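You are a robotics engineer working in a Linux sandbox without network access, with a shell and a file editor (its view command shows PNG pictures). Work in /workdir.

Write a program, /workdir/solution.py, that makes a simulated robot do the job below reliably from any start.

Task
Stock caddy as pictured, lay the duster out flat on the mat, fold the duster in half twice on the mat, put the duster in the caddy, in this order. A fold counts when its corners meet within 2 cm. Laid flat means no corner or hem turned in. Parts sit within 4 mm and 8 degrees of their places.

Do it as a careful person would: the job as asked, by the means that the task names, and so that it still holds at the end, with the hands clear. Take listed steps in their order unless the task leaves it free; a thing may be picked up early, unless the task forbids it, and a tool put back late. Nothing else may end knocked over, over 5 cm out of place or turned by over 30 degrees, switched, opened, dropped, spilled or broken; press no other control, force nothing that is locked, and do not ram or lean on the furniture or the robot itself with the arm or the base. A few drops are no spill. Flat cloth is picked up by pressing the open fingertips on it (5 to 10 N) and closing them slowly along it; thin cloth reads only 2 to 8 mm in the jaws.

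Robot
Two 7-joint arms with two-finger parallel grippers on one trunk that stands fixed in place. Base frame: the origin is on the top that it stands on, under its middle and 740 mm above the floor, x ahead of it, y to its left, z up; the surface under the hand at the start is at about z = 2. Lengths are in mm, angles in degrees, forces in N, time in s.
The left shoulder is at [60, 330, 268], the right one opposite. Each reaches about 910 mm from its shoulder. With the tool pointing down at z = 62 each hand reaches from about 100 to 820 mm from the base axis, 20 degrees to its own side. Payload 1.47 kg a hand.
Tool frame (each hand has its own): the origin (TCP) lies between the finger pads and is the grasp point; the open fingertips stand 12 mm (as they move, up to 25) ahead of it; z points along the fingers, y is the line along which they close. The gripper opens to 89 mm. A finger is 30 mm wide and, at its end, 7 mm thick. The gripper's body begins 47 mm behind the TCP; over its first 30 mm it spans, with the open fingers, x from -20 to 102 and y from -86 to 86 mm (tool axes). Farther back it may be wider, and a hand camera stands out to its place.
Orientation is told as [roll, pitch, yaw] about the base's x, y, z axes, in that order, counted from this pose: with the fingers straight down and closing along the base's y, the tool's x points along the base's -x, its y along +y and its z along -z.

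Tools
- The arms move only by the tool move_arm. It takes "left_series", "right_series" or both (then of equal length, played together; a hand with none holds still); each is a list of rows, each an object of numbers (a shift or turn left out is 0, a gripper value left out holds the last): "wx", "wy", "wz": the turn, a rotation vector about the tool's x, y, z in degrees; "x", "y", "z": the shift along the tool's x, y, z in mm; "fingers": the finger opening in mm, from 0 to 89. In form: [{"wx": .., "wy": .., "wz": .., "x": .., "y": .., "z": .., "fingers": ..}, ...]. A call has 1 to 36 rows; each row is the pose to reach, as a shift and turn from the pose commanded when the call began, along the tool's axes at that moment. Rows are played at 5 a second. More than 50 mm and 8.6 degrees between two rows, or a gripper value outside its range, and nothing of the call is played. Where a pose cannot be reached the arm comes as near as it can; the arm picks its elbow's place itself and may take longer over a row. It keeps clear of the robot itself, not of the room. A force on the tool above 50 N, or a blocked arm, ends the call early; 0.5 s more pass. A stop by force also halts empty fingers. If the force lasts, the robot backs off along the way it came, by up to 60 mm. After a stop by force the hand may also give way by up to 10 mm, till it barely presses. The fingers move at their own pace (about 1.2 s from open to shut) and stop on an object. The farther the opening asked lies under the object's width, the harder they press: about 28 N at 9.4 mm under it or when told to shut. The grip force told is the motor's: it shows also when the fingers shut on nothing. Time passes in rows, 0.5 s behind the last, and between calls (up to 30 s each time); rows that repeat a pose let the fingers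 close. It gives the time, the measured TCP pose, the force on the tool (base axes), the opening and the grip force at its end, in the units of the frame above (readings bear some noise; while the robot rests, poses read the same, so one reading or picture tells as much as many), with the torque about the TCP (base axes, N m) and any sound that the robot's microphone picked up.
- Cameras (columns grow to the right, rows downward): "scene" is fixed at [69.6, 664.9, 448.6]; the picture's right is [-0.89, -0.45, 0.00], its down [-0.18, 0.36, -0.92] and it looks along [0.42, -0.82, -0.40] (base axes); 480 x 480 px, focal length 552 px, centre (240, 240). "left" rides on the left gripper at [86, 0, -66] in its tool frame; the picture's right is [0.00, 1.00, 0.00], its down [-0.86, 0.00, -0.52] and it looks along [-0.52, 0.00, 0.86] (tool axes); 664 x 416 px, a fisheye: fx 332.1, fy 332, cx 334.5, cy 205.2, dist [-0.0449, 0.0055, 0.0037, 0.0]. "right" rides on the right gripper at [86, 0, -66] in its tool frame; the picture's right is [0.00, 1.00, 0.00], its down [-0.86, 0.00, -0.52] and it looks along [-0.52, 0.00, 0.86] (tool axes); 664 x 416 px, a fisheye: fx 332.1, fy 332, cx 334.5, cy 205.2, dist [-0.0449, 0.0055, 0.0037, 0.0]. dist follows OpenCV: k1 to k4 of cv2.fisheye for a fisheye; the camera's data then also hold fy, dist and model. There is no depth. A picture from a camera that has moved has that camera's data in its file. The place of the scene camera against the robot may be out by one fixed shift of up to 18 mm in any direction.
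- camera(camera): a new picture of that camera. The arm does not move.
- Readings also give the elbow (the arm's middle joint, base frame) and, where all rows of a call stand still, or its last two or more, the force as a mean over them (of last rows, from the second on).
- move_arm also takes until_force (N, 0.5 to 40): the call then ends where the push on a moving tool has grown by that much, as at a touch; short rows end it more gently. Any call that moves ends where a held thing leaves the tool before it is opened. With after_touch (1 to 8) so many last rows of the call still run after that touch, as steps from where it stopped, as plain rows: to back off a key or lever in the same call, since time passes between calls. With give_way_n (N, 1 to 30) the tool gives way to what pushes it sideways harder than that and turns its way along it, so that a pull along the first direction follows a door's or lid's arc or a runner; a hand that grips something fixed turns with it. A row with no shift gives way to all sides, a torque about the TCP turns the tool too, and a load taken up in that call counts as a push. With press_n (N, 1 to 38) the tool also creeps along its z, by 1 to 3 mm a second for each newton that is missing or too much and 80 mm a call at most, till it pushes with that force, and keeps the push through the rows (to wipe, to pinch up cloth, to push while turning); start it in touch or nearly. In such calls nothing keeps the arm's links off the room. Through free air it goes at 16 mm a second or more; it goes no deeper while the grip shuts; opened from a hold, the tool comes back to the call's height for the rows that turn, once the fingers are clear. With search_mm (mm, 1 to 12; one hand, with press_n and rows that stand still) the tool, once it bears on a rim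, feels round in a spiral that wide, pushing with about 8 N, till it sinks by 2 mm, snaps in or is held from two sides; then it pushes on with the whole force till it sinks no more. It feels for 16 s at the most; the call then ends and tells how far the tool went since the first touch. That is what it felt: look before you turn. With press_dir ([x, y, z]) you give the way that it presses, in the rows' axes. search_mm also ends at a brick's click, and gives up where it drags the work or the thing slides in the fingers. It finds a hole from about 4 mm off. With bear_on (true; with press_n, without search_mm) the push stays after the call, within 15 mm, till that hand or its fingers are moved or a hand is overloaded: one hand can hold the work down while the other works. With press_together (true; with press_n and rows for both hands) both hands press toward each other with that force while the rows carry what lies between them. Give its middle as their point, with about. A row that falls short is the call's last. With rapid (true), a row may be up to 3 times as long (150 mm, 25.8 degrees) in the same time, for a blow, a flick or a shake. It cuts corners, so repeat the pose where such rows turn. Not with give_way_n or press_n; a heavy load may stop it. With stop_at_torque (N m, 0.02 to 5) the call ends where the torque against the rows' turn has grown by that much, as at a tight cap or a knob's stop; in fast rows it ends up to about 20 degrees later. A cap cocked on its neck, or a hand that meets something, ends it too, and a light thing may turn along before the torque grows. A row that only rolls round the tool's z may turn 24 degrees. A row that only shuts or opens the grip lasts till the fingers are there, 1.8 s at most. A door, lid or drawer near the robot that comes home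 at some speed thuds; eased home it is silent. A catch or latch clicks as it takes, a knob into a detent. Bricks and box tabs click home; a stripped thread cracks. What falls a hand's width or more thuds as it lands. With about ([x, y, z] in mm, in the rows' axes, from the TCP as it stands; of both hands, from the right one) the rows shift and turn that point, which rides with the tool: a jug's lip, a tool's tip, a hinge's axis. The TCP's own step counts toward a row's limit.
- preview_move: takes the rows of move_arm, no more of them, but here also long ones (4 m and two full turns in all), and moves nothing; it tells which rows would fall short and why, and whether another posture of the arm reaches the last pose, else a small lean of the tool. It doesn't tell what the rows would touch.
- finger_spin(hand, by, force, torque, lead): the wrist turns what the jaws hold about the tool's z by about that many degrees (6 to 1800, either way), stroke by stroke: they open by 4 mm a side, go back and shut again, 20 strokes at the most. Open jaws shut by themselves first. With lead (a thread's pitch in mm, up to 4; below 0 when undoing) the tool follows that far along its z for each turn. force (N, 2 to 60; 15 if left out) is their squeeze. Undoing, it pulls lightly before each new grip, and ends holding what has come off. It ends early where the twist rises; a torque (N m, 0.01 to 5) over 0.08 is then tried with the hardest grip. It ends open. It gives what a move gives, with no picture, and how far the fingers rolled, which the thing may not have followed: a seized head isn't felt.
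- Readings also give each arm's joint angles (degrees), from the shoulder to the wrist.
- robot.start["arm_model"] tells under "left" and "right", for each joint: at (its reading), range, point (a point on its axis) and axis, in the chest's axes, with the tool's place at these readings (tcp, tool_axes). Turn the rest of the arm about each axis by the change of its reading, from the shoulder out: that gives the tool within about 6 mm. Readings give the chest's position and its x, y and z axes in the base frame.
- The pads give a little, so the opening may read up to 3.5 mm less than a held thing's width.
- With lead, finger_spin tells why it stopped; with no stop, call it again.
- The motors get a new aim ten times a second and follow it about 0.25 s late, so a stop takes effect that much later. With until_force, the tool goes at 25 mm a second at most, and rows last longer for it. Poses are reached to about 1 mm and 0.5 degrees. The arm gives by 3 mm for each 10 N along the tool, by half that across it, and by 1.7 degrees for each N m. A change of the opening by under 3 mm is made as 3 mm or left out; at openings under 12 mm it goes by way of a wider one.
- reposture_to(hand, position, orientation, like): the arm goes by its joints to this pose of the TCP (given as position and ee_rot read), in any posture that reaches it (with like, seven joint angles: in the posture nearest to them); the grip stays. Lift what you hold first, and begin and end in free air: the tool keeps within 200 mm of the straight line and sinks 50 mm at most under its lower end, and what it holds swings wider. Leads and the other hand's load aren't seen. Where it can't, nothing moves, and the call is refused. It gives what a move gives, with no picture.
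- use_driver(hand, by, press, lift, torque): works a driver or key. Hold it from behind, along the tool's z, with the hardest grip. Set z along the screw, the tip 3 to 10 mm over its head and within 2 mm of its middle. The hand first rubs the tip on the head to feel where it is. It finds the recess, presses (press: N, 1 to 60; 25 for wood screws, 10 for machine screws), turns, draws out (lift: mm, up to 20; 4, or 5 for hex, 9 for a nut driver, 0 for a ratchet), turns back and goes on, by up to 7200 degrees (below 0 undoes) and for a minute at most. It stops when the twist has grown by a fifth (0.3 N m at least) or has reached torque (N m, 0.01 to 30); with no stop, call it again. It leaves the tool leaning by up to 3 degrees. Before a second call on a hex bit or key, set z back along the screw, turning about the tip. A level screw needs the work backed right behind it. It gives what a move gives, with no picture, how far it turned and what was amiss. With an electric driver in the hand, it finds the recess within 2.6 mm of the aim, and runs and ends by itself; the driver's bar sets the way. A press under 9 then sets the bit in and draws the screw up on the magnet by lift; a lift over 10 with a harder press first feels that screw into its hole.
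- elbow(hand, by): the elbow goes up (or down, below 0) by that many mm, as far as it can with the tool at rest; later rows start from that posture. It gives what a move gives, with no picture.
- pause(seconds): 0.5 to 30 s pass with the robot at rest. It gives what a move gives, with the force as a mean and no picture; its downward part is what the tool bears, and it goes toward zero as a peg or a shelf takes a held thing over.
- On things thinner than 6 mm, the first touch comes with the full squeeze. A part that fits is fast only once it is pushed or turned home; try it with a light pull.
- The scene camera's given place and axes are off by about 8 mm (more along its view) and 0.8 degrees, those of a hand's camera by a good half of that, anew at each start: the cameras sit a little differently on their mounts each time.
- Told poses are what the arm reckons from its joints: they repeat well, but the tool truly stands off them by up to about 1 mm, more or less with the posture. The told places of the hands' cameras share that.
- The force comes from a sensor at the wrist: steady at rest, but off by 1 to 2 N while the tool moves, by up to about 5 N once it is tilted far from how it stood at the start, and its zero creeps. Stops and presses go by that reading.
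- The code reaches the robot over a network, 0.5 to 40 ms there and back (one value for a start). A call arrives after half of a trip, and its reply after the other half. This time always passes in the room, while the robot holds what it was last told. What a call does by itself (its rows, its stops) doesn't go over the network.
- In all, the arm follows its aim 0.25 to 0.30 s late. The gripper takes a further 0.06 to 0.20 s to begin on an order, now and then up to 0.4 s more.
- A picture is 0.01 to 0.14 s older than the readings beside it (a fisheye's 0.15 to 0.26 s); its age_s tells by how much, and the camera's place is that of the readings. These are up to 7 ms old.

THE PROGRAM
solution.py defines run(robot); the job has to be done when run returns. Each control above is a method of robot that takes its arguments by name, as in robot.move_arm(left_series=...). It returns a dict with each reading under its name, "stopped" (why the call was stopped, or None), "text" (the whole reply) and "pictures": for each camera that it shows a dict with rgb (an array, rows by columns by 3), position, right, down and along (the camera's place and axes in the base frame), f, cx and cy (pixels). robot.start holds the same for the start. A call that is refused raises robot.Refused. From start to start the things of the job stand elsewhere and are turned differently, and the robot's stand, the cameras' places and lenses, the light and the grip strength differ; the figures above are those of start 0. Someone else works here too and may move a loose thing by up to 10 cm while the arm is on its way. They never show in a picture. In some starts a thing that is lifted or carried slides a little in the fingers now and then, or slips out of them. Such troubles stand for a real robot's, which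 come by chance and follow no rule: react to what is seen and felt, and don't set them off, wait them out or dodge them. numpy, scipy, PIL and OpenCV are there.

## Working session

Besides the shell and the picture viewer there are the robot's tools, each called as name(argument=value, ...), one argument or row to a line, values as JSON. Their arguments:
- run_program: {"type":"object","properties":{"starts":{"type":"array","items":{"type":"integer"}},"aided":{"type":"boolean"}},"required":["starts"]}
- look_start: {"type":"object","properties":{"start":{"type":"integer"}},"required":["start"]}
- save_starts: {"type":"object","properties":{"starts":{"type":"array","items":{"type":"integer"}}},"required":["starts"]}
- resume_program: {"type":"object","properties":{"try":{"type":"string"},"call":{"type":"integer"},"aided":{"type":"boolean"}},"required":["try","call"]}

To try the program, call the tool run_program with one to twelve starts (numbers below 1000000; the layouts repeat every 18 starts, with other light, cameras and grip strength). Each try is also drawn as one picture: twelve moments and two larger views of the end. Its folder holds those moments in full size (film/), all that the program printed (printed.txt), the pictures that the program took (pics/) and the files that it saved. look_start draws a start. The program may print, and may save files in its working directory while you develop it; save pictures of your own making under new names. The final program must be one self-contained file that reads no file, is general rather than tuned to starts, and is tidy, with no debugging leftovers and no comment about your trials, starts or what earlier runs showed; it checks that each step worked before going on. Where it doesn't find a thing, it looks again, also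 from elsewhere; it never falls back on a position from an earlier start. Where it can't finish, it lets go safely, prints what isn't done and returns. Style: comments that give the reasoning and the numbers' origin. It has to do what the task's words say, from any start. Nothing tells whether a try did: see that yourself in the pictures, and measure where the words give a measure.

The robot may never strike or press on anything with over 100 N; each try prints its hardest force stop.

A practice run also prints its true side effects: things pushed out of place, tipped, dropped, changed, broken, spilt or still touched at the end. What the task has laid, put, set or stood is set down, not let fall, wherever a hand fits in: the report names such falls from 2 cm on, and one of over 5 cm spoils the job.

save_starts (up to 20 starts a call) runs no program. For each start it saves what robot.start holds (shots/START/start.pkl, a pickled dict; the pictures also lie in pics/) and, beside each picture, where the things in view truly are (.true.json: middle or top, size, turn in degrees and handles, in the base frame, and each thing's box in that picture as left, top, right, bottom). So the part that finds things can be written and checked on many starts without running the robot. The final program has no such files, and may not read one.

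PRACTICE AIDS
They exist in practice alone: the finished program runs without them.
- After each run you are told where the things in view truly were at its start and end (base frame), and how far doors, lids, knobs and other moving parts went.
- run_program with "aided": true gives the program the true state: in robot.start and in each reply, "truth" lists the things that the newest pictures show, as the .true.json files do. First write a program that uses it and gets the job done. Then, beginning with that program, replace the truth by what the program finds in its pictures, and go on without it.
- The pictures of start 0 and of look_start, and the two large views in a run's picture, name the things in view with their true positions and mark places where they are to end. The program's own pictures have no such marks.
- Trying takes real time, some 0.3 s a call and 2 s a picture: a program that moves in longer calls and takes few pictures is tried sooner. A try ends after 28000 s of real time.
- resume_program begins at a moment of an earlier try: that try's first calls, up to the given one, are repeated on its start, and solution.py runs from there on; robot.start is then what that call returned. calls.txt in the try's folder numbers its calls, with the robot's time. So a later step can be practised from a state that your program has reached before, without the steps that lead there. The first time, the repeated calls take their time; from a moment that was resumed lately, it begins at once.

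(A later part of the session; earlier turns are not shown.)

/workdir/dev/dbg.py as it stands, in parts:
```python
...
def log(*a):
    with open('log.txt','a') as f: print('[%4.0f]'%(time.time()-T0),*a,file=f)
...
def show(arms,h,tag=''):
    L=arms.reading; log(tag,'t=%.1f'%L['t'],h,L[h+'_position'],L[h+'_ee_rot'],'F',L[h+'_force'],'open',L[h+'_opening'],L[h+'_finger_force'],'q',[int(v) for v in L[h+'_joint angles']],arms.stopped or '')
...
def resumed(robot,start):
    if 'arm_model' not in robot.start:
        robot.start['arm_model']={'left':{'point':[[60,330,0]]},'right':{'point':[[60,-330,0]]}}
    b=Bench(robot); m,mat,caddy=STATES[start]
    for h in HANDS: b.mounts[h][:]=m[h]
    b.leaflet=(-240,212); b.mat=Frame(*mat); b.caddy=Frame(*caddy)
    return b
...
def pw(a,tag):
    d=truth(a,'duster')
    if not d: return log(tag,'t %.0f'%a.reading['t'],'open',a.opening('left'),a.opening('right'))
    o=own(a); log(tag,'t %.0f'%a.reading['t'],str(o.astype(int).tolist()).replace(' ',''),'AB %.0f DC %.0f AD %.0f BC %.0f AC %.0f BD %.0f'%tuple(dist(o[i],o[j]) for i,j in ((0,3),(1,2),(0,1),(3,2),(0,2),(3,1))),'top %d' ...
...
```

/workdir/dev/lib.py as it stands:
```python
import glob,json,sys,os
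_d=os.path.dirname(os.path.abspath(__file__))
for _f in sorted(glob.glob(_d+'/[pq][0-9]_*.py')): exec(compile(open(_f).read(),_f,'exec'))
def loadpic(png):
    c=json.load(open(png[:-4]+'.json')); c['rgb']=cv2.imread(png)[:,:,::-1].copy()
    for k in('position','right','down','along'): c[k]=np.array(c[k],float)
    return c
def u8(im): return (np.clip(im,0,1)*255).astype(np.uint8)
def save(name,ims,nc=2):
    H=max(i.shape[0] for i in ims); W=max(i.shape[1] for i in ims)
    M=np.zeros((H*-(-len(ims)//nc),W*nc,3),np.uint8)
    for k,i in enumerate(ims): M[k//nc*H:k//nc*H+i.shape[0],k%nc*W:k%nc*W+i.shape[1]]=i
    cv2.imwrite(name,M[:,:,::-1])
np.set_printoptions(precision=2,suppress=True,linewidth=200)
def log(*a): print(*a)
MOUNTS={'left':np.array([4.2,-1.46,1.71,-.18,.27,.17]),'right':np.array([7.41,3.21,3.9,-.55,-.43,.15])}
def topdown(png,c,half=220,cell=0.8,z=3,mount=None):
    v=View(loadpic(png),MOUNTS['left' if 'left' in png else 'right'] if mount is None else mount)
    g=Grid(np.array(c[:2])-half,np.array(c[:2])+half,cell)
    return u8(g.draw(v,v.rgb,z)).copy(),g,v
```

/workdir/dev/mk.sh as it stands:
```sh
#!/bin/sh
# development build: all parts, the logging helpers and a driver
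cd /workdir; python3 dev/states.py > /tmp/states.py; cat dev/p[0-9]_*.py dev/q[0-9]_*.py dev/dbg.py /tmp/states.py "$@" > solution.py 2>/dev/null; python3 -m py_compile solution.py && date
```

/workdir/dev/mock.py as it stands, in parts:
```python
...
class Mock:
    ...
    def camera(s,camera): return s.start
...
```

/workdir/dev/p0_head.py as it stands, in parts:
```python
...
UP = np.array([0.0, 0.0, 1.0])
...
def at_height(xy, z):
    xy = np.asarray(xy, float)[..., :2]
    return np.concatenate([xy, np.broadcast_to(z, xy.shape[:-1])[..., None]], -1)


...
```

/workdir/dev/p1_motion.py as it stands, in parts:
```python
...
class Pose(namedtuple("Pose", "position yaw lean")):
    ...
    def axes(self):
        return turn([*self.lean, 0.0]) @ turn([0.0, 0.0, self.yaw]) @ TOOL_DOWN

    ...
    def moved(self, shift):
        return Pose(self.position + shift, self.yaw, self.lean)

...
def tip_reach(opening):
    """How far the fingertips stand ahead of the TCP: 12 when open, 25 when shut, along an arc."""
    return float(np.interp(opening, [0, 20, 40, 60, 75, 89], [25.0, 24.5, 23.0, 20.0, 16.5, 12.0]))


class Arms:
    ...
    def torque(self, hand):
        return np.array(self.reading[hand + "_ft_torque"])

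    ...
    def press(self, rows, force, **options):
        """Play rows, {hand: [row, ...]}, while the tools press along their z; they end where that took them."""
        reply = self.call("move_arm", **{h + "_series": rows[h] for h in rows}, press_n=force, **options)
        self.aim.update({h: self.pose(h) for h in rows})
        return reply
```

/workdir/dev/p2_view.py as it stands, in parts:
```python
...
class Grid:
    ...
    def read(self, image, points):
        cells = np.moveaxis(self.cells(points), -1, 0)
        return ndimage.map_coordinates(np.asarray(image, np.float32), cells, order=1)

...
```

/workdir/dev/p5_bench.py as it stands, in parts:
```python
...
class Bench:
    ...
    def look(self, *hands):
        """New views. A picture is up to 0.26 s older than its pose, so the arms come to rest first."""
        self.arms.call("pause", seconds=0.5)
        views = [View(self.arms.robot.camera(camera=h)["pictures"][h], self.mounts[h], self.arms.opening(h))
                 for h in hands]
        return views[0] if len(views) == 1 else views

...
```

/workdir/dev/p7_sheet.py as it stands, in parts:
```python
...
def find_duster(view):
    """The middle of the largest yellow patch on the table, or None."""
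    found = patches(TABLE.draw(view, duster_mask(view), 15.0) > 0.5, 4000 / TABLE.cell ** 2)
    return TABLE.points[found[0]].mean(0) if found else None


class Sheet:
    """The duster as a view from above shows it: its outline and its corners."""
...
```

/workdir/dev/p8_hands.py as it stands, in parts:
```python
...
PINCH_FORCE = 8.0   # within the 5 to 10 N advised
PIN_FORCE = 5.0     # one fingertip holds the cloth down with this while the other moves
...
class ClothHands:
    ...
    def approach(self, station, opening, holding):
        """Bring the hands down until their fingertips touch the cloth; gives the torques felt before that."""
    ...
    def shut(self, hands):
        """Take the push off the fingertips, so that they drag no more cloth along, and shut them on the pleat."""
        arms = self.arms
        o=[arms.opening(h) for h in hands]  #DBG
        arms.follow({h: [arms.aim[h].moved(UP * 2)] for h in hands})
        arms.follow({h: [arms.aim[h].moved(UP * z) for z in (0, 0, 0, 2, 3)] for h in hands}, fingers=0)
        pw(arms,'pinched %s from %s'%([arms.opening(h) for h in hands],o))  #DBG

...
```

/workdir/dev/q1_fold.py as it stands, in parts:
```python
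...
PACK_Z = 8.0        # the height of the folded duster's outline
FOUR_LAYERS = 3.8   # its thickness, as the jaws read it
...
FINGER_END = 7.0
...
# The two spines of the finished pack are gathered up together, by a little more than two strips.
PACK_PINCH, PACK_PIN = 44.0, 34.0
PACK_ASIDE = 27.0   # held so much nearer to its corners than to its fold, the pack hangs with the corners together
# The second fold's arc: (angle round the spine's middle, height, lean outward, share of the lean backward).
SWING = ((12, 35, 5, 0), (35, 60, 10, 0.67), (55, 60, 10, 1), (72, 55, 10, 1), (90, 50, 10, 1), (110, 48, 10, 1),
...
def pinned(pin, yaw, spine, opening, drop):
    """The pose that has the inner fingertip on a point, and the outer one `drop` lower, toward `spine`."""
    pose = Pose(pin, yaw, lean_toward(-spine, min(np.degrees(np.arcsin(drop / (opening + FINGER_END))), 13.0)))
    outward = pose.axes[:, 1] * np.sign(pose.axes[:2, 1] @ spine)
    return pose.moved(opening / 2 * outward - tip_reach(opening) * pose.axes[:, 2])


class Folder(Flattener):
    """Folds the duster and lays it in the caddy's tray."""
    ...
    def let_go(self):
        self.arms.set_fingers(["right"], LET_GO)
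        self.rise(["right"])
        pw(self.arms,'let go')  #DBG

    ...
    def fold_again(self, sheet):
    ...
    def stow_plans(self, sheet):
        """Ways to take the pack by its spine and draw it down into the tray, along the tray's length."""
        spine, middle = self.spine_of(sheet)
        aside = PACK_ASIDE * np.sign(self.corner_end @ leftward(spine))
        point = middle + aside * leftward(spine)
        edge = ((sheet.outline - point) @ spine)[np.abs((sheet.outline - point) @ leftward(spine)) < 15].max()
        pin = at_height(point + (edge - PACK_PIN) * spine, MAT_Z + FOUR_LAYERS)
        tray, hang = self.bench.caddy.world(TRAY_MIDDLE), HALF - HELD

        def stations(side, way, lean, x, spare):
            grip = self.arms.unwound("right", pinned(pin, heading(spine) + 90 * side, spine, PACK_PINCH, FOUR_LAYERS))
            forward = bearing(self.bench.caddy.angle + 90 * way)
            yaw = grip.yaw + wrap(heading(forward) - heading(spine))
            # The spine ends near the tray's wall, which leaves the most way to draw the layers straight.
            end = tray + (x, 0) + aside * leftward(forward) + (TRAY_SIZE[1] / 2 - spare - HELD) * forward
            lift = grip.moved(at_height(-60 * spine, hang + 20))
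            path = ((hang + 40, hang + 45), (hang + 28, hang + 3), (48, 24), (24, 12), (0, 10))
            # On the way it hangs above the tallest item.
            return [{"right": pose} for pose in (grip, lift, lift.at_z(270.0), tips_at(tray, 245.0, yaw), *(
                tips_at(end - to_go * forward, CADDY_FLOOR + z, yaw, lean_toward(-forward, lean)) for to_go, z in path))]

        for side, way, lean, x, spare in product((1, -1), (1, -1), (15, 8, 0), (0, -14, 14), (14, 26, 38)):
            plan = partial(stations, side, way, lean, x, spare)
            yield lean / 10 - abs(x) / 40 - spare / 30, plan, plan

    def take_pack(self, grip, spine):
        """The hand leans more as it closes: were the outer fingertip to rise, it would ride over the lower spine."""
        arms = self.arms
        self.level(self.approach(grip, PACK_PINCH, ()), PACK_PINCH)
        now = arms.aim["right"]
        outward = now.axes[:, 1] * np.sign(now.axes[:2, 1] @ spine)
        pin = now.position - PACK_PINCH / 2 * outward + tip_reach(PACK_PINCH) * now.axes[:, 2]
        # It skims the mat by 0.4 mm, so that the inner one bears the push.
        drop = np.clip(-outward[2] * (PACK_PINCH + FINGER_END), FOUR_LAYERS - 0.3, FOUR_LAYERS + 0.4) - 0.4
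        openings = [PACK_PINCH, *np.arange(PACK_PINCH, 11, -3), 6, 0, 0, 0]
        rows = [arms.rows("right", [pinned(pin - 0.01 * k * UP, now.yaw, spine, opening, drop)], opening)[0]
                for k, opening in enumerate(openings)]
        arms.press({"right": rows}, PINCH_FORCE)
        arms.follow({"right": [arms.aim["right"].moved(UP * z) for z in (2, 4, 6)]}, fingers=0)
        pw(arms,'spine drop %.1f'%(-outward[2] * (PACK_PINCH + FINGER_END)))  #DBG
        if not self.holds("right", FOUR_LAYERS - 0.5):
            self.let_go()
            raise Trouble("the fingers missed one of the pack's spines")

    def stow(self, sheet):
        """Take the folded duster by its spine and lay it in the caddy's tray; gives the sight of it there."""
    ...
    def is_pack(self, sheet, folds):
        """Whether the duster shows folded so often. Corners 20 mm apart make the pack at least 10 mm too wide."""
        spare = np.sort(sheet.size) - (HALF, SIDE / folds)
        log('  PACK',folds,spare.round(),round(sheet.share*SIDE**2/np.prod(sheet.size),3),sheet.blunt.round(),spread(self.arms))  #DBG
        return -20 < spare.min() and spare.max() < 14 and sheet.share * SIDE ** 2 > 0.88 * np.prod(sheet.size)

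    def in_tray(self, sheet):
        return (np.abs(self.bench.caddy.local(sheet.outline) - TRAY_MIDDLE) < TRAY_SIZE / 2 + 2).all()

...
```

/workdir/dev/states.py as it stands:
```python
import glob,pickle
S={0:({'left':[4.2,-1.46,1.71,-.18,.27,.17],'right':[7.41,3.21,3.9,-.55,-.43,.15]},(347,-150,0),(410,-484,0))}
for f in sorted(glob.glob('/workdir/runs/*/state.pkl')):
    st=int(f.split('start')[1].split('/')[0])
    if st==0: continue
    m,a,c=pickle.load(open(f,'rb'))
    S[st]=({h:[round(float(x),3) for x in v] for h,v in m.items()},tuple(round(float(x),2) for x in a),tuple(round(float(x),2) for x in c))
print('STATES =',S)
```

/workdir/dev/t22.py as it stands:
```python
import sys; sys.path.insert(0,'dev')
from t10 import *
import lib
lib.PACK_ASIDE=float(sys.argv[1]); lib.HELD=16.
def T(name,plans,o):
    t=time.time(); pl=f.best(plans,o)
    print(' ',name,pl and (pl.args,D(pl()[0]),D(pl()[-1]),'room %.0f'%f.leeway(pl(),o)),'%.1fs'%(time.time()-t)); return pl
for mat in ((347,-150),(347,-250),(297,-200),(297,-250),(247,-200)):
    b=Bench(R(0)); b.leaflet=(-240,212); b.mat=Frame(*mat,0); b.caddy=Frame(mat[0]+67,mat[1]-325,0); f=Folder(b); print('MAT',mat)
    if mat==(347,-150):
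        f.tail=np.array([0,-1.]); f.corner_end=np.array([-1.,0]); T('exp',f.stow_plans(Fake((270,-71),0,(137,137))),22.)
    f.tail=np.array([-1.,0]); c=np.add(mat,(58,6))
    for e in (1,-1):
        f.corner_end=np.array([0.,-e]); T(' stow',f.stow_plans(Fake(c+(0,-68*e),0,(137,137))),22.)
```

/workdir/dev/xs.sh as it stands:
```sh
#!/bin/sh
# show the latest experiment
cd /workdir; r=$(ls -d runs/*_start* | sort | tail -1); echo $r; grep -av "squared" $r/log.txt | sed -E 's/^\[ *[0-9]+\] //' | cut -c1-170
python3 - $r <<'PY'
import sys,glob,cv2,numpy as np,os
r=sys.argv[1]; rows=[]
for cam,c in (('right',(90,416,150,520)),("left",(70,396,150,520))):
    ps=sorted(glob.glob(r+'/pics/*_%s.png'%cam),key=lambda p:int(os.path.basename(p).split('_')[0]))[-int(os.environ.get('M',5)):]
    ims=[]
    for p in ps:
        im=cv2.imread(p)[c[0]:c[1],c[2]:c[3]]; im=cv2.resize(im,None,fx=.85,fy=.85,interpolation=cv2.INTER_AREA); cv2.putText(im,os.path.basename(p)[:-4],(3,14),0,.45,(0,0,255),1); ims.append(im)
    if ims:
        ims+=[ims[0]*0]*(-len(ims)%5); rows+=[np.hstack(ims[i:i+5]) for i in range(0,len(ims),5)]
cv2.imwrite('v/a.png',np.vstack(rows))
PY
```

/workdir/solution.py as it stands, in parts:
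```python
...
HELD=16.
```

```bash
cd /workdir; M=5 sh dev/xs.sh
```

```text
runs/077_start11
clock 12:45:42
start t 577 [[202,-138,7],[211,-137,7],[485,-134,6],[476,-137,4]] AB 274 DC 274 AD 9 BC 10 AC 283 BD 265 top 18 0.5 open 88.9 21.6
SWING (-1, -1, 15) [{'r': ([460, -14, 27], 0)}, {'r': ([222, -5, 37], -180)}]
pinched [2.5] from [13.3] t 604 [[202,-136,7],[210,-136,6],[482,-142,5],[472,-144,4]] AB 270 DC 272 AD 8 BC 10 AC 280 BD 262 top 19 0.49 open 88.9 2.5
let go t 616 [[196,-129,3],[209,-135,3],[201,-136,9],[202,-126,11]] AB 10 DC 10 AD 14 BC 10 AC 10 BD 14 top 21 0.27 open 88.9 21.6
LOOK 0.25 t 626 [[196,-129,3],[209,-135,3],[201,-136,9],[202,-126,11]] AB 10 DC 10 AD 14 BC 10 AC 10 BD 14 top 21 0.27 open 88.9 21.6
    False [135. 132. 134. 133.] [4. 4. 3. 6.] 3.5 SSSS [270. -70.  -1.] [137. 138.] [0.2, 0.5, 1.1, 1.2]
  PACK 2 [0. 1.] 0.982 [4. 4. 3. 6.] SPREAD 14 xy 14
STOW (1, 1, 0, 14, 38) [{'r': ([224, -8, 27], -180, array([-5.,  0.]))}, {'r': ([287, -475, 270], -179, array([0., 0.]))}, {'r': ([255, -421, 39], -179, array([0., 0.]))}
gathered t 643 [[195,-126,2],[207,-133,2],[198,-132,8],[200,-124,9]] AB 9 DC 11 AD 14 BC 8 AC 9 BD 13 top 31 0.25 open 88.9 13.0
 t=642.6 right [224.6, -17.8, 30.7] [7.9, 0.4, 179.7] F [0.4, 2.1, 4.1] open 13.0 1.2 q [46, 6, 17, 146, -10, 34, 72] 
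pinched [4.3] from [13.0] t 650 [[195,-128,2],[208,-134,2],[199,-133,8],[200,-126,8]] AB 8 DC 11 AD 14 BC 7 AC 9 BD 13 top 34 0.24 open 88.9 4.3
lifted t 653 [[193,-72,135],[198,-74,123],[192,-85,139],[195,-84,141]] AB 14 DC 20 AD 13 BC 4 AC 14 BD 21 top 271 0.1 open 88.9 4.3
hung t 662 [[224,-584,60],[230,-586,48],[223,-597,64],[226,-596,66]] AB 14 DC 21 AD 14 BC 4 AC 14 BD 21 top 196 0.1 open 88.9 4.3
low t 665 [[218,-572,5],[231,-579,9],[222,-576,8],[224,-572,8]] AB 7 DC 10 AD 15 BC 4 AC 6 BD 10 top 54 0.15 open 88.9 4.3
let go t 669 [[232,-529,5],[267,-542,5],[226,-532,6],[234,-528,7]] AB 3 DC 42 AD 37 BC 9 AC 7 BD 36 top 45 0.17 open 88.9 21.6
LOOK 0.17 t 674 [[232,-529,5],[267,-542,5],[226,-532,6],[234,-528,7]] AB 3 DC 42 AD 37 BC 9 AC 7 BD 36 top 45 0.17 open 88.9 88.9
    False [137.  66. 136. 104.] [12. 48. 10. 24.] 26.1 S.SS [ 280. -473.    0.] [106. 160.] [0.6, 0.9, 1.1]
  PACK 2 [-31.  23.] 0.753 [12. 48. 10. 24.] SPREAD 42 xy 42
True
```

View /workdir/v/a.png

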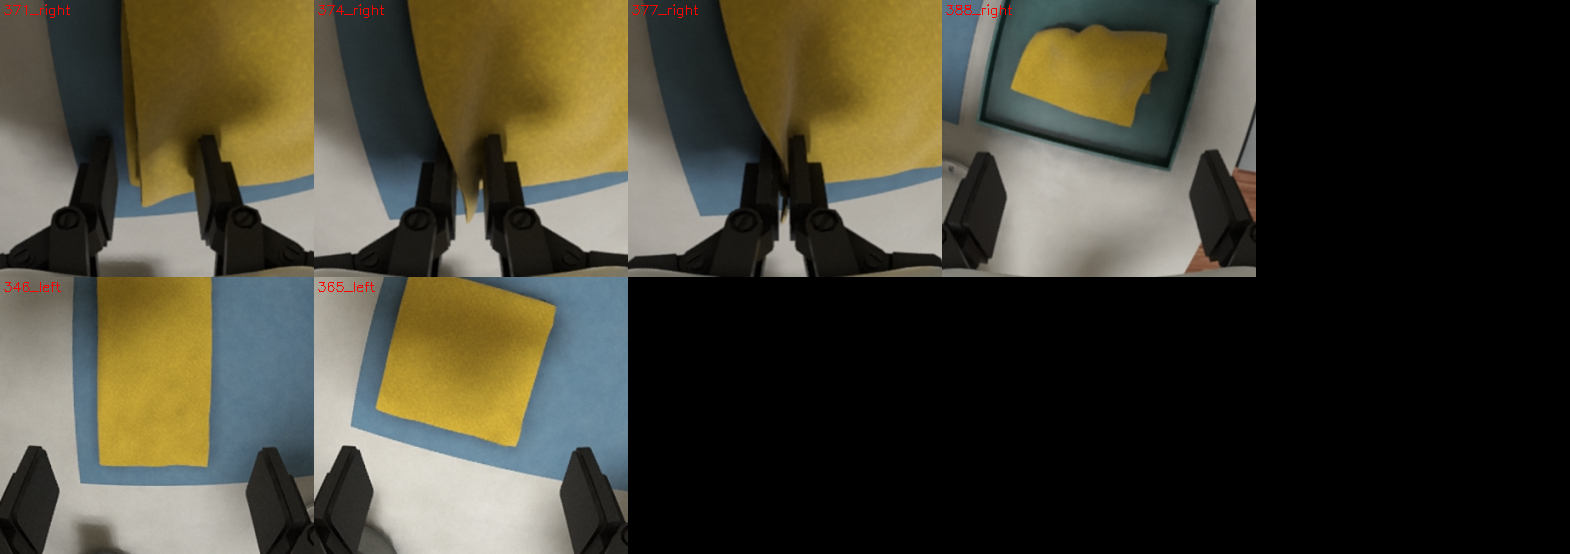

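```bash
cd /workdir; cat > dev/x7.py <<'EOF'
PACK_ASIDE=16.; PACK_PINCH=38.; PACK_PIN=28.; HELD=16.
def fin(self, grip, spine):
    arms = self.arms
    self.approach(grip, PACK_PINCH, ())
    now = arms.aim["right"]
    outward = now.axes[:, 1] * np.sign(now.axes[:2, 1] @ spine)
    pin = now.position - PACK_PINCH / 2 * outward + tip_reach(PACK_PINCH) * now.axes[:, 2]
    openings = [PACK_PINCH, PACK_PINCH, *np.linspace(PACK_PINCH, 14, 9), 14]
    rows = [arms.rows("right", [pinned(pin - 0.01 * k * UP, now.yaw, spine, opening, 3.0)], opening)[0] for k, opening in enumerate(openings)]
    arms.press({"right": rows}, PIN_FORCE); pw(arms,'gathered'); arms.robot.camera(camera='right')
def take_pack(self, grip, spine):
    fin(self,{'right':grip['right'].moved(at_height(24*self.corner_end,0.))},spine); self.shut(grip); self.let_go()
    fin(self,grip,spine); self.shut(grip)
Folder.take_pack=take_pack
def drive(robot):
    b=resumed(robot,11); b.leaflet=(-240,196); f=Folder(b); a=b.arms
    v=b.look('left'); s=Sheet(v,find_duster(v),PACK_Z); pw(a,'start')
    f.tail=np.array([0.,-1]); f.longer_end=np.array([1.,0]); b.relocate_caddy=lambda:0
    s=f.fold_again(s); f.is_pack(s,2)
    s=f.stow(s); f.is_pack(s,2); log(f.in_tray(s))
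EOF
python3 dev/t22.py 16 | cut -c1-150; sh dev/mk.sh dev/x7.py
```

```text
MAT (347, -150)
  exp ((1, 1, 15, 0, 14), {'r': (254, -12, 26, -180, 4)}, {'r': (272, -390, 38, -180, 14)}, 'room 1') 1.0s
   stow ((-1, -1, 15, -14, 26), {'r': (463, -228, 26, -90, 4)}, {'r': (258, -547, 38, -180, 14)}, 'room 11') 1.2s
   stow ((1, 1, 15, 0, 14), {'r': (463, -60, 26, -270, 4)}, {'r': (272, -390, 38, -180, 14)}, 'room 1') 1.0s
MAT (347, -250)
   stow ((1, -1, 15, 0, 26), {'r': (463, -328, 26, -270, 4)}, {'r': (272, -647, 38, -360, 14)}, 'room 11') 1.0s
   stow ((1, -1, 15, 0, 26), {'r': (463, -160, 26, -270, 4)}, {'r': (304, -647, 38, -360, 14)}, 'room 11') 1.1s
MAT (297, -200)
   stow ((1, -1, 15, 0, 26), {'r': (413, -278, 26, -270, 4)}, {'r': (222, -597, 38, -360, 14)}, 'room 11') 0.9s
   stow ((1, -1, 15, 0, 26), {'r': (413, -110, 26, -270, 4)}, {'r': (254, -597, 38, -360, 14)}, 'room 11') 0.7s
MAT (297, -250)
   stow ((1, -1, 15, 0, 26), {'r': (413, -328, 26, -270, 4)}, {'r': (222, -647, 38, -360, 14)}, 'room 11') 0.9s
   stow ((1, -1, 15, 0, 26), {'r': (413, -160, 26, -270, 4)}, {'r': (254, -647, 38, -360, 14)}, 'room 11') 0.8s
MAT (247, -200)
   stow ((1, -1, 15, 0, 14), {'r': (363, -278, 26, -270, 4)}, {'r': (172, -609, 38, -360, 14)}, 'room 1') 0.8s
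   stow ((1, -1, 15, 0, 14), {'r': (363, -110, 26, -270, 4)}, {'r': (204, -609, 38, -360, 14)}, 'room 1') 0.9s
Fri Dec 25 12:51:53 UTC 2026
```

resume_program(
  try="062_start11",
  call=297,
  aided=true,
)

```text
start 11: the program ran to its end; ended at 689 s after 51 calls; force stops 0; side effects: none; picture: runs/078_start11/film.png
truly, at the start (base frame, mm): screen spray middle [361.0, 156.0, 58.0], turned 170.0 degrees; swab tube middle [501.0, 218.0, 45.0], turned -132.0 degrees; air blower middle [475.0, 103.0, 54.0], turned -172.0 degrees; keyboard brush middle [462.0, 329.0, 48.0], turned 70.0 degrees; putty pot middle [610.0, 136.0, 30.0], turned -42.0 degrees; duster middle [212.0, 166.0, 19.0], its own corners [[318.0, 201.0, 17.0], [274.0, 137.0, 19.0], [102.0, 106.0, 1.0], [194.0, 235.0, 1.0]], 24% lying open; mat top [347.0, -150.0, 2.0], turned -90.0 degrees; caddy top [288.0, -475.0, 4.0], turned -90.0 degrees; leaflet middle [637.0, -175.0, 133.0], turned -89.0 degrees; red t-shirt middle [348.0, 587.0, 30.0], its own corners (two of the hem, then the upper outer ends) [[313.0, 598.0, 2.0], [323.0, 656.0, 2.0], [304.0, 619.0, 23.0], [383.0, 587.0, 2.0]], the middle of its top edge [381.0, 651.0, 2.0], 21% lying open
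truly, at the end (base frame, mm): screen spray middle [415.0, -386.0, 62.0], turned 140.0 degrees; swab tube middle [415.0, -428.0, 49.0], turned -161.0 degrees; air blower middle [414.0, -478.0, 58.0], turned 158.0 degrees; keyboard brush middle [415.0, -526.0, 52.0], turned 41.0 degrees; putty pot middle [414.0, -568.0, 34.0], turned -95.0 degrees; duster middle [285.0, -474.0, 18.0], its own corners [[256.0, -439.0, 5.0], [236.0, -431.0, 5.0], [359.0, -445.0, 5.0], [354.0, -448.0, 5.0]], 24% lying open; mat top [347.0, -150.0, 2.0], turned -90.0 degrees; caddy top [288.0, -475.0, 4.0], turned -90.0 degrees; caddy middle [317.0, -475.0, 15.0], turned -90.0 degrees; red t-shirt middle [348.0, 587.0, 30.0], its own corners (two of the hem, then the upper outer ends) [[313.0, 598.0, 2.0], [323.0, 656.0, 2.0], [304.0, 619.0, 23.0], [383.0, 587.0, 2.0]], the middle of its top edge [381.0, 651.0, 2.0], 21% lying open; black plug middle [339.0, -779.0, 6.0], turned -90.0 degrees; leaflet middle [637.0, -175.0, 133.0], turned -89.0 degrees; black video lead middle [264.0, -825.0, 3.0]
```

```bash
cd /workdir; M=5 sh dev/xs.sh
```

```text
runs/078_start11
clock 12:52:08
start t 577 [[202,-138,7],[211,-137,7],[485,-134,6],[476,-137,4]] AB 274 DC 274 AD 9 BC 10 AC 283 BD 265 top 18 0.5 open 88.9 21.6
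SWING (-1, -1, 15) [{'r': ([460, -14, 27], 0)}, {'r': ([222, -5, 37], -180)}]
pinched [2.5] from [13.0] t 604 [[202,-136,8],[211,-136,7],[483,-142,5],[474,-143,4]] AB 272 DC 272 AD 9 BC 9 AC 281 BD 263 top 19 0.49 open 88.9 2.5
let go t 616 [[200,-132,2],[210,-136,2],[200,-137,8],[200,-127,10]] AB 9 DC 12 AD 11 BC 10 AC 8 BD 16 top 20 0.27 open 88.9 21.6
LOOK 0.25 t 626 [[200,-132,2],[210,-136,2],[200,-137,8],[200,-127,10]] AB 9 DC 12 AD 11 BC 10 AC 8 BD 16 top 20 0.27 open 88.9 21.6
    False [136. 133. 133. 134.] [3. 3. 3. 5.] 3.0 SSSS [270. -71.   0.] [137. 138.] [0.1, 0.3, 0.9, 1.1]
  PACK 2 [0. 1.] 0.987 [3. 3. 3. 5.] SPREAD 16 xy 13
STOW (1, -1, 15, 0, 14) [{'r': ([254, -9, 27], -180, array([-5.,  0.]))}, {'r': ([287, -475, 270], -359, array([0., 0.]))}, {'r': ([303, -559, 38], -359, array([15.,  0.]
gathered t 644 [[200,-133,2],[210,-136,2],[201,-137,6],[200,-128,9]] AB 9 DC 10 AD 10 BC 10 AC 6 BD 15 top 22 0.26 open 88.9 13.7
pinched [2.5] from [13.7] t 647 [[200,-136,2],[211,-140,2],[196,-134,9],[200,-131,8]] AB 8 DC 18 AD 12 BC 5 AC 8 BD 15 top 28 0.25 open 88.9 2.5
let go t 649 [[200,-137,2],[211,-140,2],[199,-136,9],[200,-131,9]] AB 9 DC 14 AD 11 BC 5 AC 7 BD 16 top 22 0.26 open 88.9 21.6
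gathered t 659 [[201,-138,2],[212,-141,2],[200,-138,9],[200,-133,8]] AB 8 DC 14 AD 11 BC 5 AC 7 BD 16 top 20 0.24 open 88.9 13.0
pinched [2.5] from [13.0] t 662 [[200,-140,2],[211,-142,3],[198,-134,11],[199,-134,9]] AB 9 DC 17 AD 11 BC 2 AC 11 BD 16 top 26 0.24 open 88.9 2.5
lifted t 666 [[301,-52,24],[310,-49,31],[202,-87,134],[202,-70,128]] AB 145 DC 154 AD 12 BC 18 AC 152 BD 147 top 262 0.12 open 88.9 2.5
hung t 675 [[260,-441,5],[241,-441,7],[352,-371,59],[346,-396,50]] AB 107 DC 141 AD 19 BC 27 AC 128 BD 122 top 187 0.14 open 88.9 2.5
low t 678 [[260,-441,5],[242,-441,7],[361,-401,5],[348,-429,5]] AB 89 DC 126 AD 18 BC 31 AC 109 BD 107 top 53 0.23 open 88.9 2.5
let go t 682 [[256,-439,5],[236,-431,5],[359,-445,5],[354,-448,5]] AB 98 DC 124 AD 22 BC 6 AC 103 BD 119 top 54 0.24 open 88.9 22.3
LOOK 0.24 t 688 [[256,-439,5],[236,-431,5],[359,-445,5],[354,-448,5]] AB 98 DC 124 AD 22 BC 6 AC 103 BD 119 top 54 0.24 open 88.9 88.9
    False [126. 135.  59. 201.] [24. 52. 10. 61.] 62.9 SSSS [ 286. -492.  -24.] [195. 140.] [0.8, 1.0, 1.7, 2.2, 2.4]
  PACK 2 [ 3. 58.] 0.651 [24. 52. 10. 61.] SPREAD 124 xy 124
True
```

View /workdir/v/a.png

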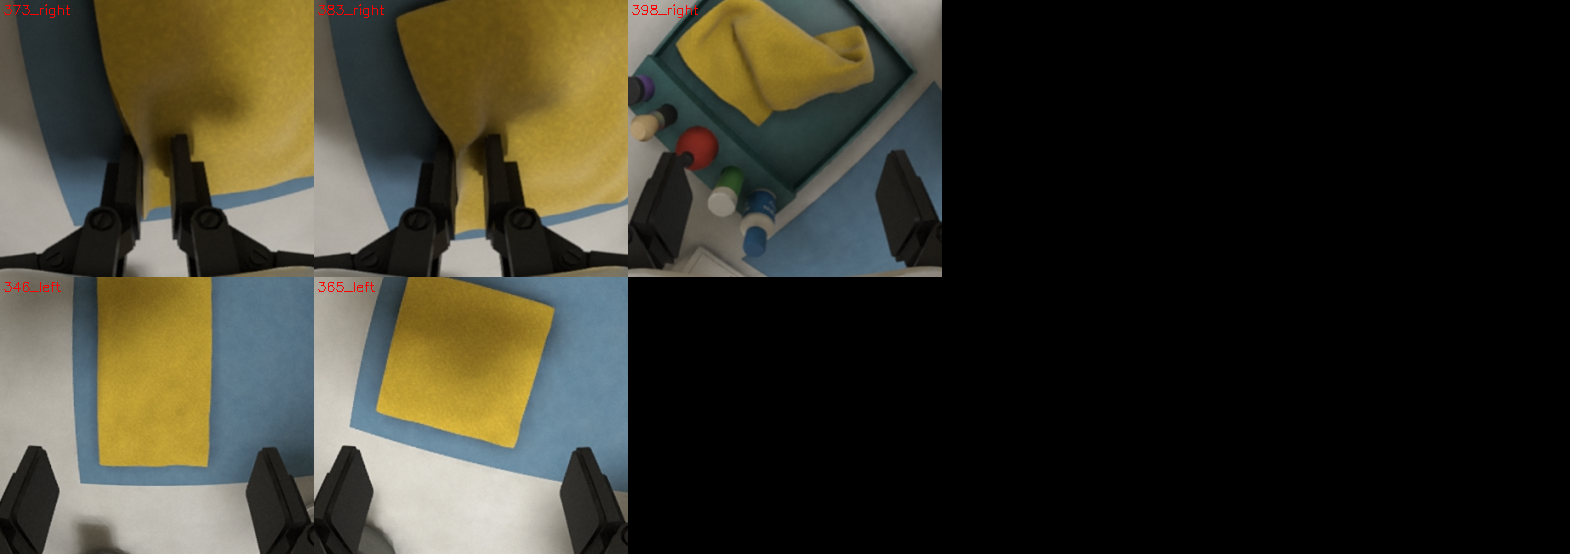

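```bash
cd /workdir; python3 - <<'EOF'
p='dev/q1_fold.py'; s=open(p).read()
s=s.replace("HALF - HELD","HALF - PACK_PIN").replace("spare - HELD","spare - PACK_PIN").replace("PACK_ASIDE = 27.0","PACK_ASIDE = 22.0")
s=s.replace('''        # It skims the mat by 0.4 mm, so that the inner one bears the push.
        drop = np.clip(-outward[2] * (PACK_PINCH + FINGER_END), FOUR_LAYERS - 0.3, FOUR_LAYERS + 0.4) - 0.4
''','''        drop = np.clip(-outward[2] * (PACK_PINCH + FINGER_END), FOUR_LAYERS - 0.2, FOUR_LAYERS + 0.4) + 0.15
''')
s=s.replace('''        arms.press({"right": rows}, PINCH_FORCE)
''','''        arms.press({"right": rows}, PACK_FORCE)
        show(arms,'right','gathered T %s'%arms.torque('right')); arms.robot.camera(camera='right')  #DBG
''')
s=s.replace("PACK_PINCH, PACK_PIN = 44.0, 34.0\n","PACK_PINCH, PACK_PIN = 44.0, 34.0\nPACK_FORCE = 16.0   # the wrist gives by 1.7 degrees for each N m, so under this push both fingertips bear\n")
s=s.replace("openings = [PACK_PINCH, *np.arange(PACK_PINCH, 11, -3), 6, 0, 0, 0]","openings = [PACK_PINCH, PACK_PINCH, *np.arange(PACK_PINCH, 11, -3), 6, 0, 0, 0]")
open(p,'w').write(s)
EOF
cat > dev/x7.py <<'EOF'
def drive(robot):
    b=resumed(robot,11); b.leaflet=(-240,196); f=Folder(b); a=b.arms
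    v=b.look('left'); s=Sheet(v,find_duster(v),PACK_Z); pw(a,'start')
    f.tail=np.array([0.,-1]); f.longer_end=np.array([1.,0]); b.relocate_caddy=lambda:0
    s=f.fold_again(s); f.is_pack(s,2)
    s=f.stow(s); f.is_pack(s,2); log(f.in_tray(s))
EOF
sh dev/mk.sh dev/x7.py
```

```text
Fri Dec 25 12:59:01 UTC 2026
```

resume_program(
  try="062_start11",
  call=297,
  aided=true,
)

```text
start 11: the program ran to its end; ended at 672 s after 41 calls; force stops 0; side effects: none; picture: runs/079_start11/film.png
truly, at the start (base frame, mm): screen spray middle [361.0, 156.0, 58.0], turned 170.0 degrees; swab tube middle [501.0, 218.0, 45.0], turned -132.0 degrees; air blower middle [475.0, 103.0, 54.0], turned -172.0 degrees; keyboard brush middle [462.0, 329.0, 48.0], turned 70.0 degrees; putty pot middle [610.0, 136.0, 30.0], turned -42.0 degrees; duster middle [212.0, 166.0, 19.0], its own corners [[318.0, 201.0, 17.0], [274.0, 137.0, 19.0], [102.0, 106.0, 1.0], [194.0, 235.0, 1.0]], 24% lying open; mat top [347.0, -150.0, 2.0], turned -90.0 degrees; caddy top [288.0, -475.0, 4.0], turned -90.0 degrees; leaflet middle [637.0, -175.0, 133.0], turned -89.0 degrees; red t-shirt middle [348.0, 587.0, 30.0], its own corners (two of the hem, then the upper outer ends) [[313.0, 598.0, 2.0], [323.0, 656.0, 2.0], [304.0, 619.0, 23.0], [383.0, 587.0, 2.0]], the middle of its top edge [381.0, 651.0, 2.0], 21% lying open
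truly, at the end (base frame, mm): screen spray middle [415.0, -386.0, 62.0], turned 140.0 degrees; swab tube middle [415.0, -428.0, 49.0], turned -161.0 degrees; air blower middle [414.0, -478.0, 58.0], turned 158.0 degrees; keyboard brush middle [415.0, -526.0, 52.0], turned 41.0 degrees; putty pot middle [414.0, -568.0, 34.0], turned -95.0 degrees; duster middle [299.0, -486.0, 10.0], its own corners [[377.0, -445.0, 5.0], [350.0, -414.0, 15.0], [383.0, -446.0, 5.0], [381.0, -450.0, 5.0]], 28% lying open; mat top [347.0, -150.0, 2.0], turned -90.0 degrees; caddy top [288.0, -475.0, 4.0], turned -90.0 degrees; caddy middle [317.0, -475.0, 15.0], turned -90.0 degrees; red t-shirt middle [348.0, 587.0, 30.0], its own corners (two of the hem, then the upper outer ends) [[313.0, 598.0, 2.0], [323.0, 656.0, 2.0], [304.0, 619.0, 23.0], [383.0, 587.0, 2.0]], the middle of its top edge [381.0, 651.0, 2.0], 21% lying open; black plug middle [339.0, -779.0, 6.0], turned -90.0 degrees; leaflet middle [637.0, -175.0, 133.0], turned -89.0 degrees; black video lead middle [264.0, -825.0, 3.0]
```

```bash
cd /workdir; M=5 sh dev/xs.sh
```

```text
runs/079_start11
clock 12:59:16
start t 577 [[202,-138,7],[211,-137,7],[485,-134,6],[476,-137,4]] AB 274 DC 274 AD 9 BC 10 AC 283 BD 265 top 18 0.5 open 88.9 21.6
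SWING (-1, -1, 15) [{'r': ([460, -14, 27], 0)}, {'r': ([222, -5, 37], -180)}]
pinched [2.9] from [12.2] t 604 [[202,-136,7],[211,-137,7],[481,-143,5],[472,-144,4]] AB 270 DC 270 AD 9 BC 9 AC 279 BD 261 top 19 0.49 open 88.9 2.9
let go t 616 [[196,-129,3],[209,-135,3],[200,-136,9],[201,-128,10]] AB 9 DC 11 AD 14 BC 8 AC 10 BD 13 top 20 0.27 open 88.9 22.0
LOOK 0.25 t 625 [[196,-129,3],[209,-135,3],[200,-136,9],[201,-128,10]] AB 9 DC 11 AD 14 BC 8 AC 10 BD 13 top 20 0.27 open 88.9 22.0
    False [135. 133. 135. 133.] [4. 3. 3. 5.] 3.5 SSSS [269. -70.  -1.] [137. 138.] [0.4, 0.8, 1.2, 1.3]
  PACK 2 [0. 1.] 0.984 [4. 3. 3. 5.] SPREAD 14 xy 14
STOW (1, -1, 15, 0, 14) [{'r': ([247, -12, 26], -180, array([-4.,  0.]))}, {'r': ([287, -475, 270], -359, array([0., 0.]))}, {'r': ([309, -541, 38], -359, array([15.,  0.
  level r-0.2
gathered T [-0.16  0.21 -0.04] t=644.2 right [250.6, -25.1, 27.5] [12.6, -0.1, 179.6] F [1.2, 4.7, 15.4] open 6.1 19.3 q [47, 10, 13, 141, -12, 40, 71] 
spine drop 3.6 t 646 [[190,-126,2],[202,-132,2],[192,-132,10],[194,-126,9]] AB 8 DC 13 AD 13 BC 6 AC 10 BD 12 top 36 0.22 open 88.9 3.6
lifted t 650 [[171,-73,157],[198,-79,127],[169,-83,160],[176,-83,157]] AB 11 DC 44 AD 41 BC 8 AC 11 BD 37 top 277 0.08 open 88.9 3.2
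hung t 659 [[372,-404,54],[352,-397,20],[383,-389,65],[378,-389,64]] AB 19 DC 55 AD 40 BC 5 AC 22 BD 52 top 184 0.09 open 88.9 3.2
low t 662 [[369,-423,5],[350,-410,5],[372,-411,5],[371,-412,11]] AB 13 DC 22 AD 23 BC 6 AC 12 BD 22 top 59 0.21 open 88.9 3.2
let go t 666 [[377,-445,5],[350,-414,15],[383,-446,5],[381,-450,5]] AB 6 DC 47 AD 42 BC 4 AC 6 BD 49 top 32 0.28 open 88.9 22.3
LOOK 0.28 t 672 [[377,-445,5],[350,-414,15],[383,-446,5],[381,-450,5]] AB 6 DC 47 AD 42 BC 4 AC 6 BD 49 top 32 0.28 open 88.9 88.9
    False [133. 143. 139. 130.] [16. 33. 11. 18.] 24.6 S.SS [ 301. -487.  -10.] [149. 161.] [0.6, 0.7, 1.3, 2.7, 4.3]
  PACK 2 [12. 24.] 0.872 [16. 33. 11. 18.] SPREAD 49 xy 48
True
```

View /workdir/v/a.png

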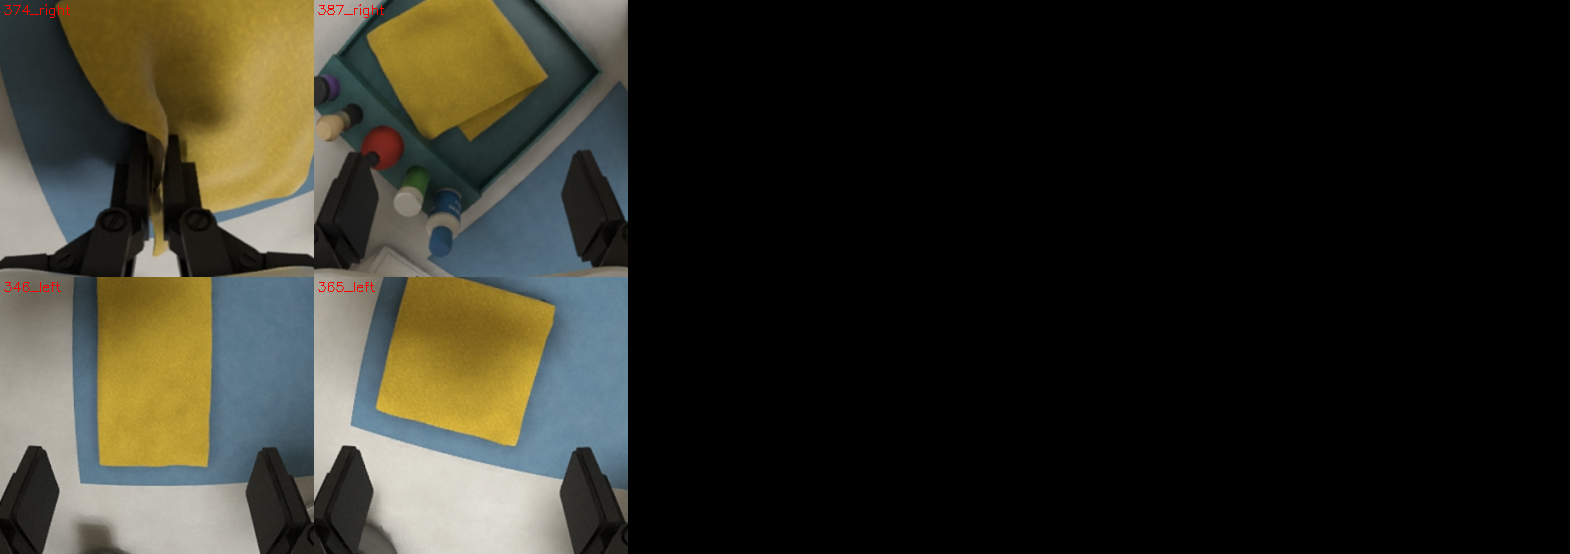

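```bash
cd /workdir; python3 - <<'EOF'
p='dev/q1_fold.py'; s=open(p).read()
s=s.replace("FOUR_LAYERS - 0.2, FOUR_LAYERS + 0.4) + 0.15","FOUR_LAYERS - 0.3, FOUR_LAYERS + 0.4) - 0.3")
s=s.replace("PACK_PINCH, PACK_PIN = 44.0, 34.0\nPACK_FORCE = 16.0   # the wrist gives by 1.7 degrees for each N m, so under this push both fingertips bear\n","PACK_PINCH, PACK_PIN = 47.0, 40.0\n").replace("PACK_FORCE","PINCH_FORCE")
open(p,'w').write(s)
EOF
sh dev/mk.sh dev/x7.py
```

```text
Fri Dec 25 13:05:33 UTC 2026
```

resume_program(
  try="062_start11",
  call=297,
  aided=true,
)

```text
start 11: the program ran to its end; ended at 673 s after 41 calls; force stops 0; side effects: none; picture: runs/080_start11/film.png
truly, at the start (base frame, mm): screen spray middle [361.0, 156.0, 58.0], turned 170.0 degrees; swab tube middle [501.0, 218.0, 45.0], turned -132.0 degrees; air blower middle [475.0, 103.0, 54.0], turned -172.0 degrees; keyboard brush middle [462.0, 329.0, 48.0], turned 70.0 degrees; putty pot middle [610.0, 136.0, 30.0], turned -42.0 degrees; duster middle [212.0, 166.0, 19.0], its own corners [[318.0, 201.0, 17.0], [274.0, 137.0, 19.0], [102.0, 106.0, 1.0], [194.0, 235.0, 1.0]], 24% lying open; mat top [347.0, -150.0, 2.0], turned -90.0 degrees; caddy top [288.0, -475.0, 4.0], turned -90.0 degrees; leaflet middle [637.0, -175.0, 133.0], turned -89.0 degrees; red t-shirt middle [348.0, 587.0, 30.0], its own corners (two of the hem, then the upper outer ends) [[313.0, 598.0, 2.0], [323.0, 656.0, 2.0], [304.0, 619.0, 23.0], [383.0, 587.0, 2.0]], the middle of its top edge [381.0, 651.0, 2.0], 21% lying open
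truly, at the end (base frame, mm): screen spray middle [415.0, -386.0, 62.0], turned 140.0 degrees; swab tube middle [415.0, -428.0, 49.0], turned -161.0 degrees; air blower middle [414.0, -478.0, 58.0], turned 158.0 degrees; keyboard brush middle [415.0, -526.0, 52.0], turned 41.0 degrees; putty pot middle [414.0, -568.0, 34.0], turned -95.0 degrees; duster middle [297.0, -490.0, 11.0], its own corners [[382.0, -442.0, 5.0], [358.0, -428.0, 12.0], [372.0, -438.0, 13.0], [369.0, -441.0, 12.0]], 27% lying open; mat top [347.0, -150.0, 2.0], turned -90.0 degrees; caddy top [288.0, -475.0, 4.0], turned -90.0 degrees; caddy middle [317.0, -475.0, 15.0], turned -90.0 degrees; red t-shirt middle [348.0, 587.0, 30.0], its own corners (two of the hem, then the upper outer ends) [[313.0, 598.0, 2.0], [323.0, 656.0, 2.0], [304.0, 619.0, 23.0], [383.0, 587.0, 2.0]], the middle of its top edge [381.0, 651.0, 2.0], 21% lying open; black plug middle [339.0, -779.0, 6.0], turned -90.0 degrees; leaflet middle [637.0, -175.0, 133.0], turned -89.0 degrees; black video lead middle [264.0, -825.0, 3.0]
```

```bash
cd /workdir; M=5 sh dev/xs.sh
```

```text
runs/080_start11
clock 13:05:48
start t 577 [[202,-138,7],[211,-137,7],[485,-134,6],[476,-137,4]] AB 274 DC 274 AD 9 BC 10 AC 283 BD 265 top 18 0.5 open 88.9 21.6
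SWING (-1, -1, 15) [{'r': ([460, -14, 27], 0)}, {'r': ([222, -5, 37], -180)}]
pinched [2.5] from [13.0] t 604 [[202,-137,7],[211,-137,6],[481,-143,5],[471,-144,3]] AB 269 DC 270 AD 9 BC 10 AC 279 BD 260 top 19 0.49 open 88.9 2.5
let go t 616 [[197,-131,3],[209,-136,2],[201,-137,8],[202,-128,10]] AB 9 DC 10 AD 13 BC 9 AC 9 BD 13 top 19 0.27 open 88.9 21.6
LOOK 0.25 t 626 [[197,-131,3],[209,-136,2],[201,-137,8],[202,-128,10]] AB 9 DC 10 AD 13 BC 9 AC 9 BD 13 top 19 0.27 open 88.9 21.6
    False [134. 132. 134. 133.] [5. 4. 3. 6.] 4.0 SSSS [270. -72.   0.] [137. 138.] [0.5, 0.5, 1.0, 1.3]
  PACK 2 [0. 1.] 0.981 [5. 4. 3. 6.] SPREAD 13 xy 13
STOW (1, -1, 15, 0, 14) [{'r': ([248, -18, 26], -179, array([-4.,  0.]))}, {'r': ([287, -475, 270], -359, array([0., 0.]))}, {'r': ([309, -535, 38], -359, array([15.,  0.
  level r-0.0
gathered T [-0.13  0.16 -0.02] t=645.3 right [249.2, -36.8, 27.4] [13.0, 0.3, -180.0] F [0.3, 2.3, 6.6] open 6.1 13.5 q [46, 8, 13, 143, -13, 39, 71] 
spine drop 3.8 t 647 [[196,-139,2],[208,-143,2],[200,-142,8],[200,-136,9]] AB 9 DC 10 AD 13 BC 6 AC 8 BD 13 top 45 0.22 open 88.9 5.0
lifted t 651 [[177,-87,157],[196,-77,142],[195,-96,151],[198,-95,154]] AB 23 DC 21 AD 26 BC 4 AC 21 BD 22 top 283 0.08 open 88.9 5.0
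hung t 660 [[381,-388,55],[362,-395,42],[364,-376,54],[359,-379,55]] AB 24 DC 23 AD 24 BC 6 AC 21 BD 21 top 182 0.09 open 88.9 4.7
low t 663 [[379,-417,5],[359,-408,5],[366,-391,7],[363,-399,9]] AB 24 DC 18 AD 22 BC 9 AC 29 BD 11 top 65 0.22 open 88.9 4.7
let go t 667 [[382,-442,5],[358,-428,12],[372,-438,13],[369,-441,12]] AB 15 DC 17 AD 29 BC 4 AC 13 BD 17 top 34 0.27 open 88.9 22.0
LOOK 0.27 t 673 [[382,-442,5],[358,-428,12],[372,-438,13],[369,-441,12]] AB 15 DC 17 AD 29 BC 4 AC 13 BD 17 top 34 0.27 open 88.9 88.9
    False [132. 143. 134. 130.] [ 6. 12. 11. 12.] 8.0 S.SS [ 297. -491.  -11.] [144. 145.] [0.6, 0.9, 1.0, 1.3]
  PACK 2 [7. 8.] 0.949 [ 6. 12. 11. 12.] SPREAD 29 xy 28
True
```

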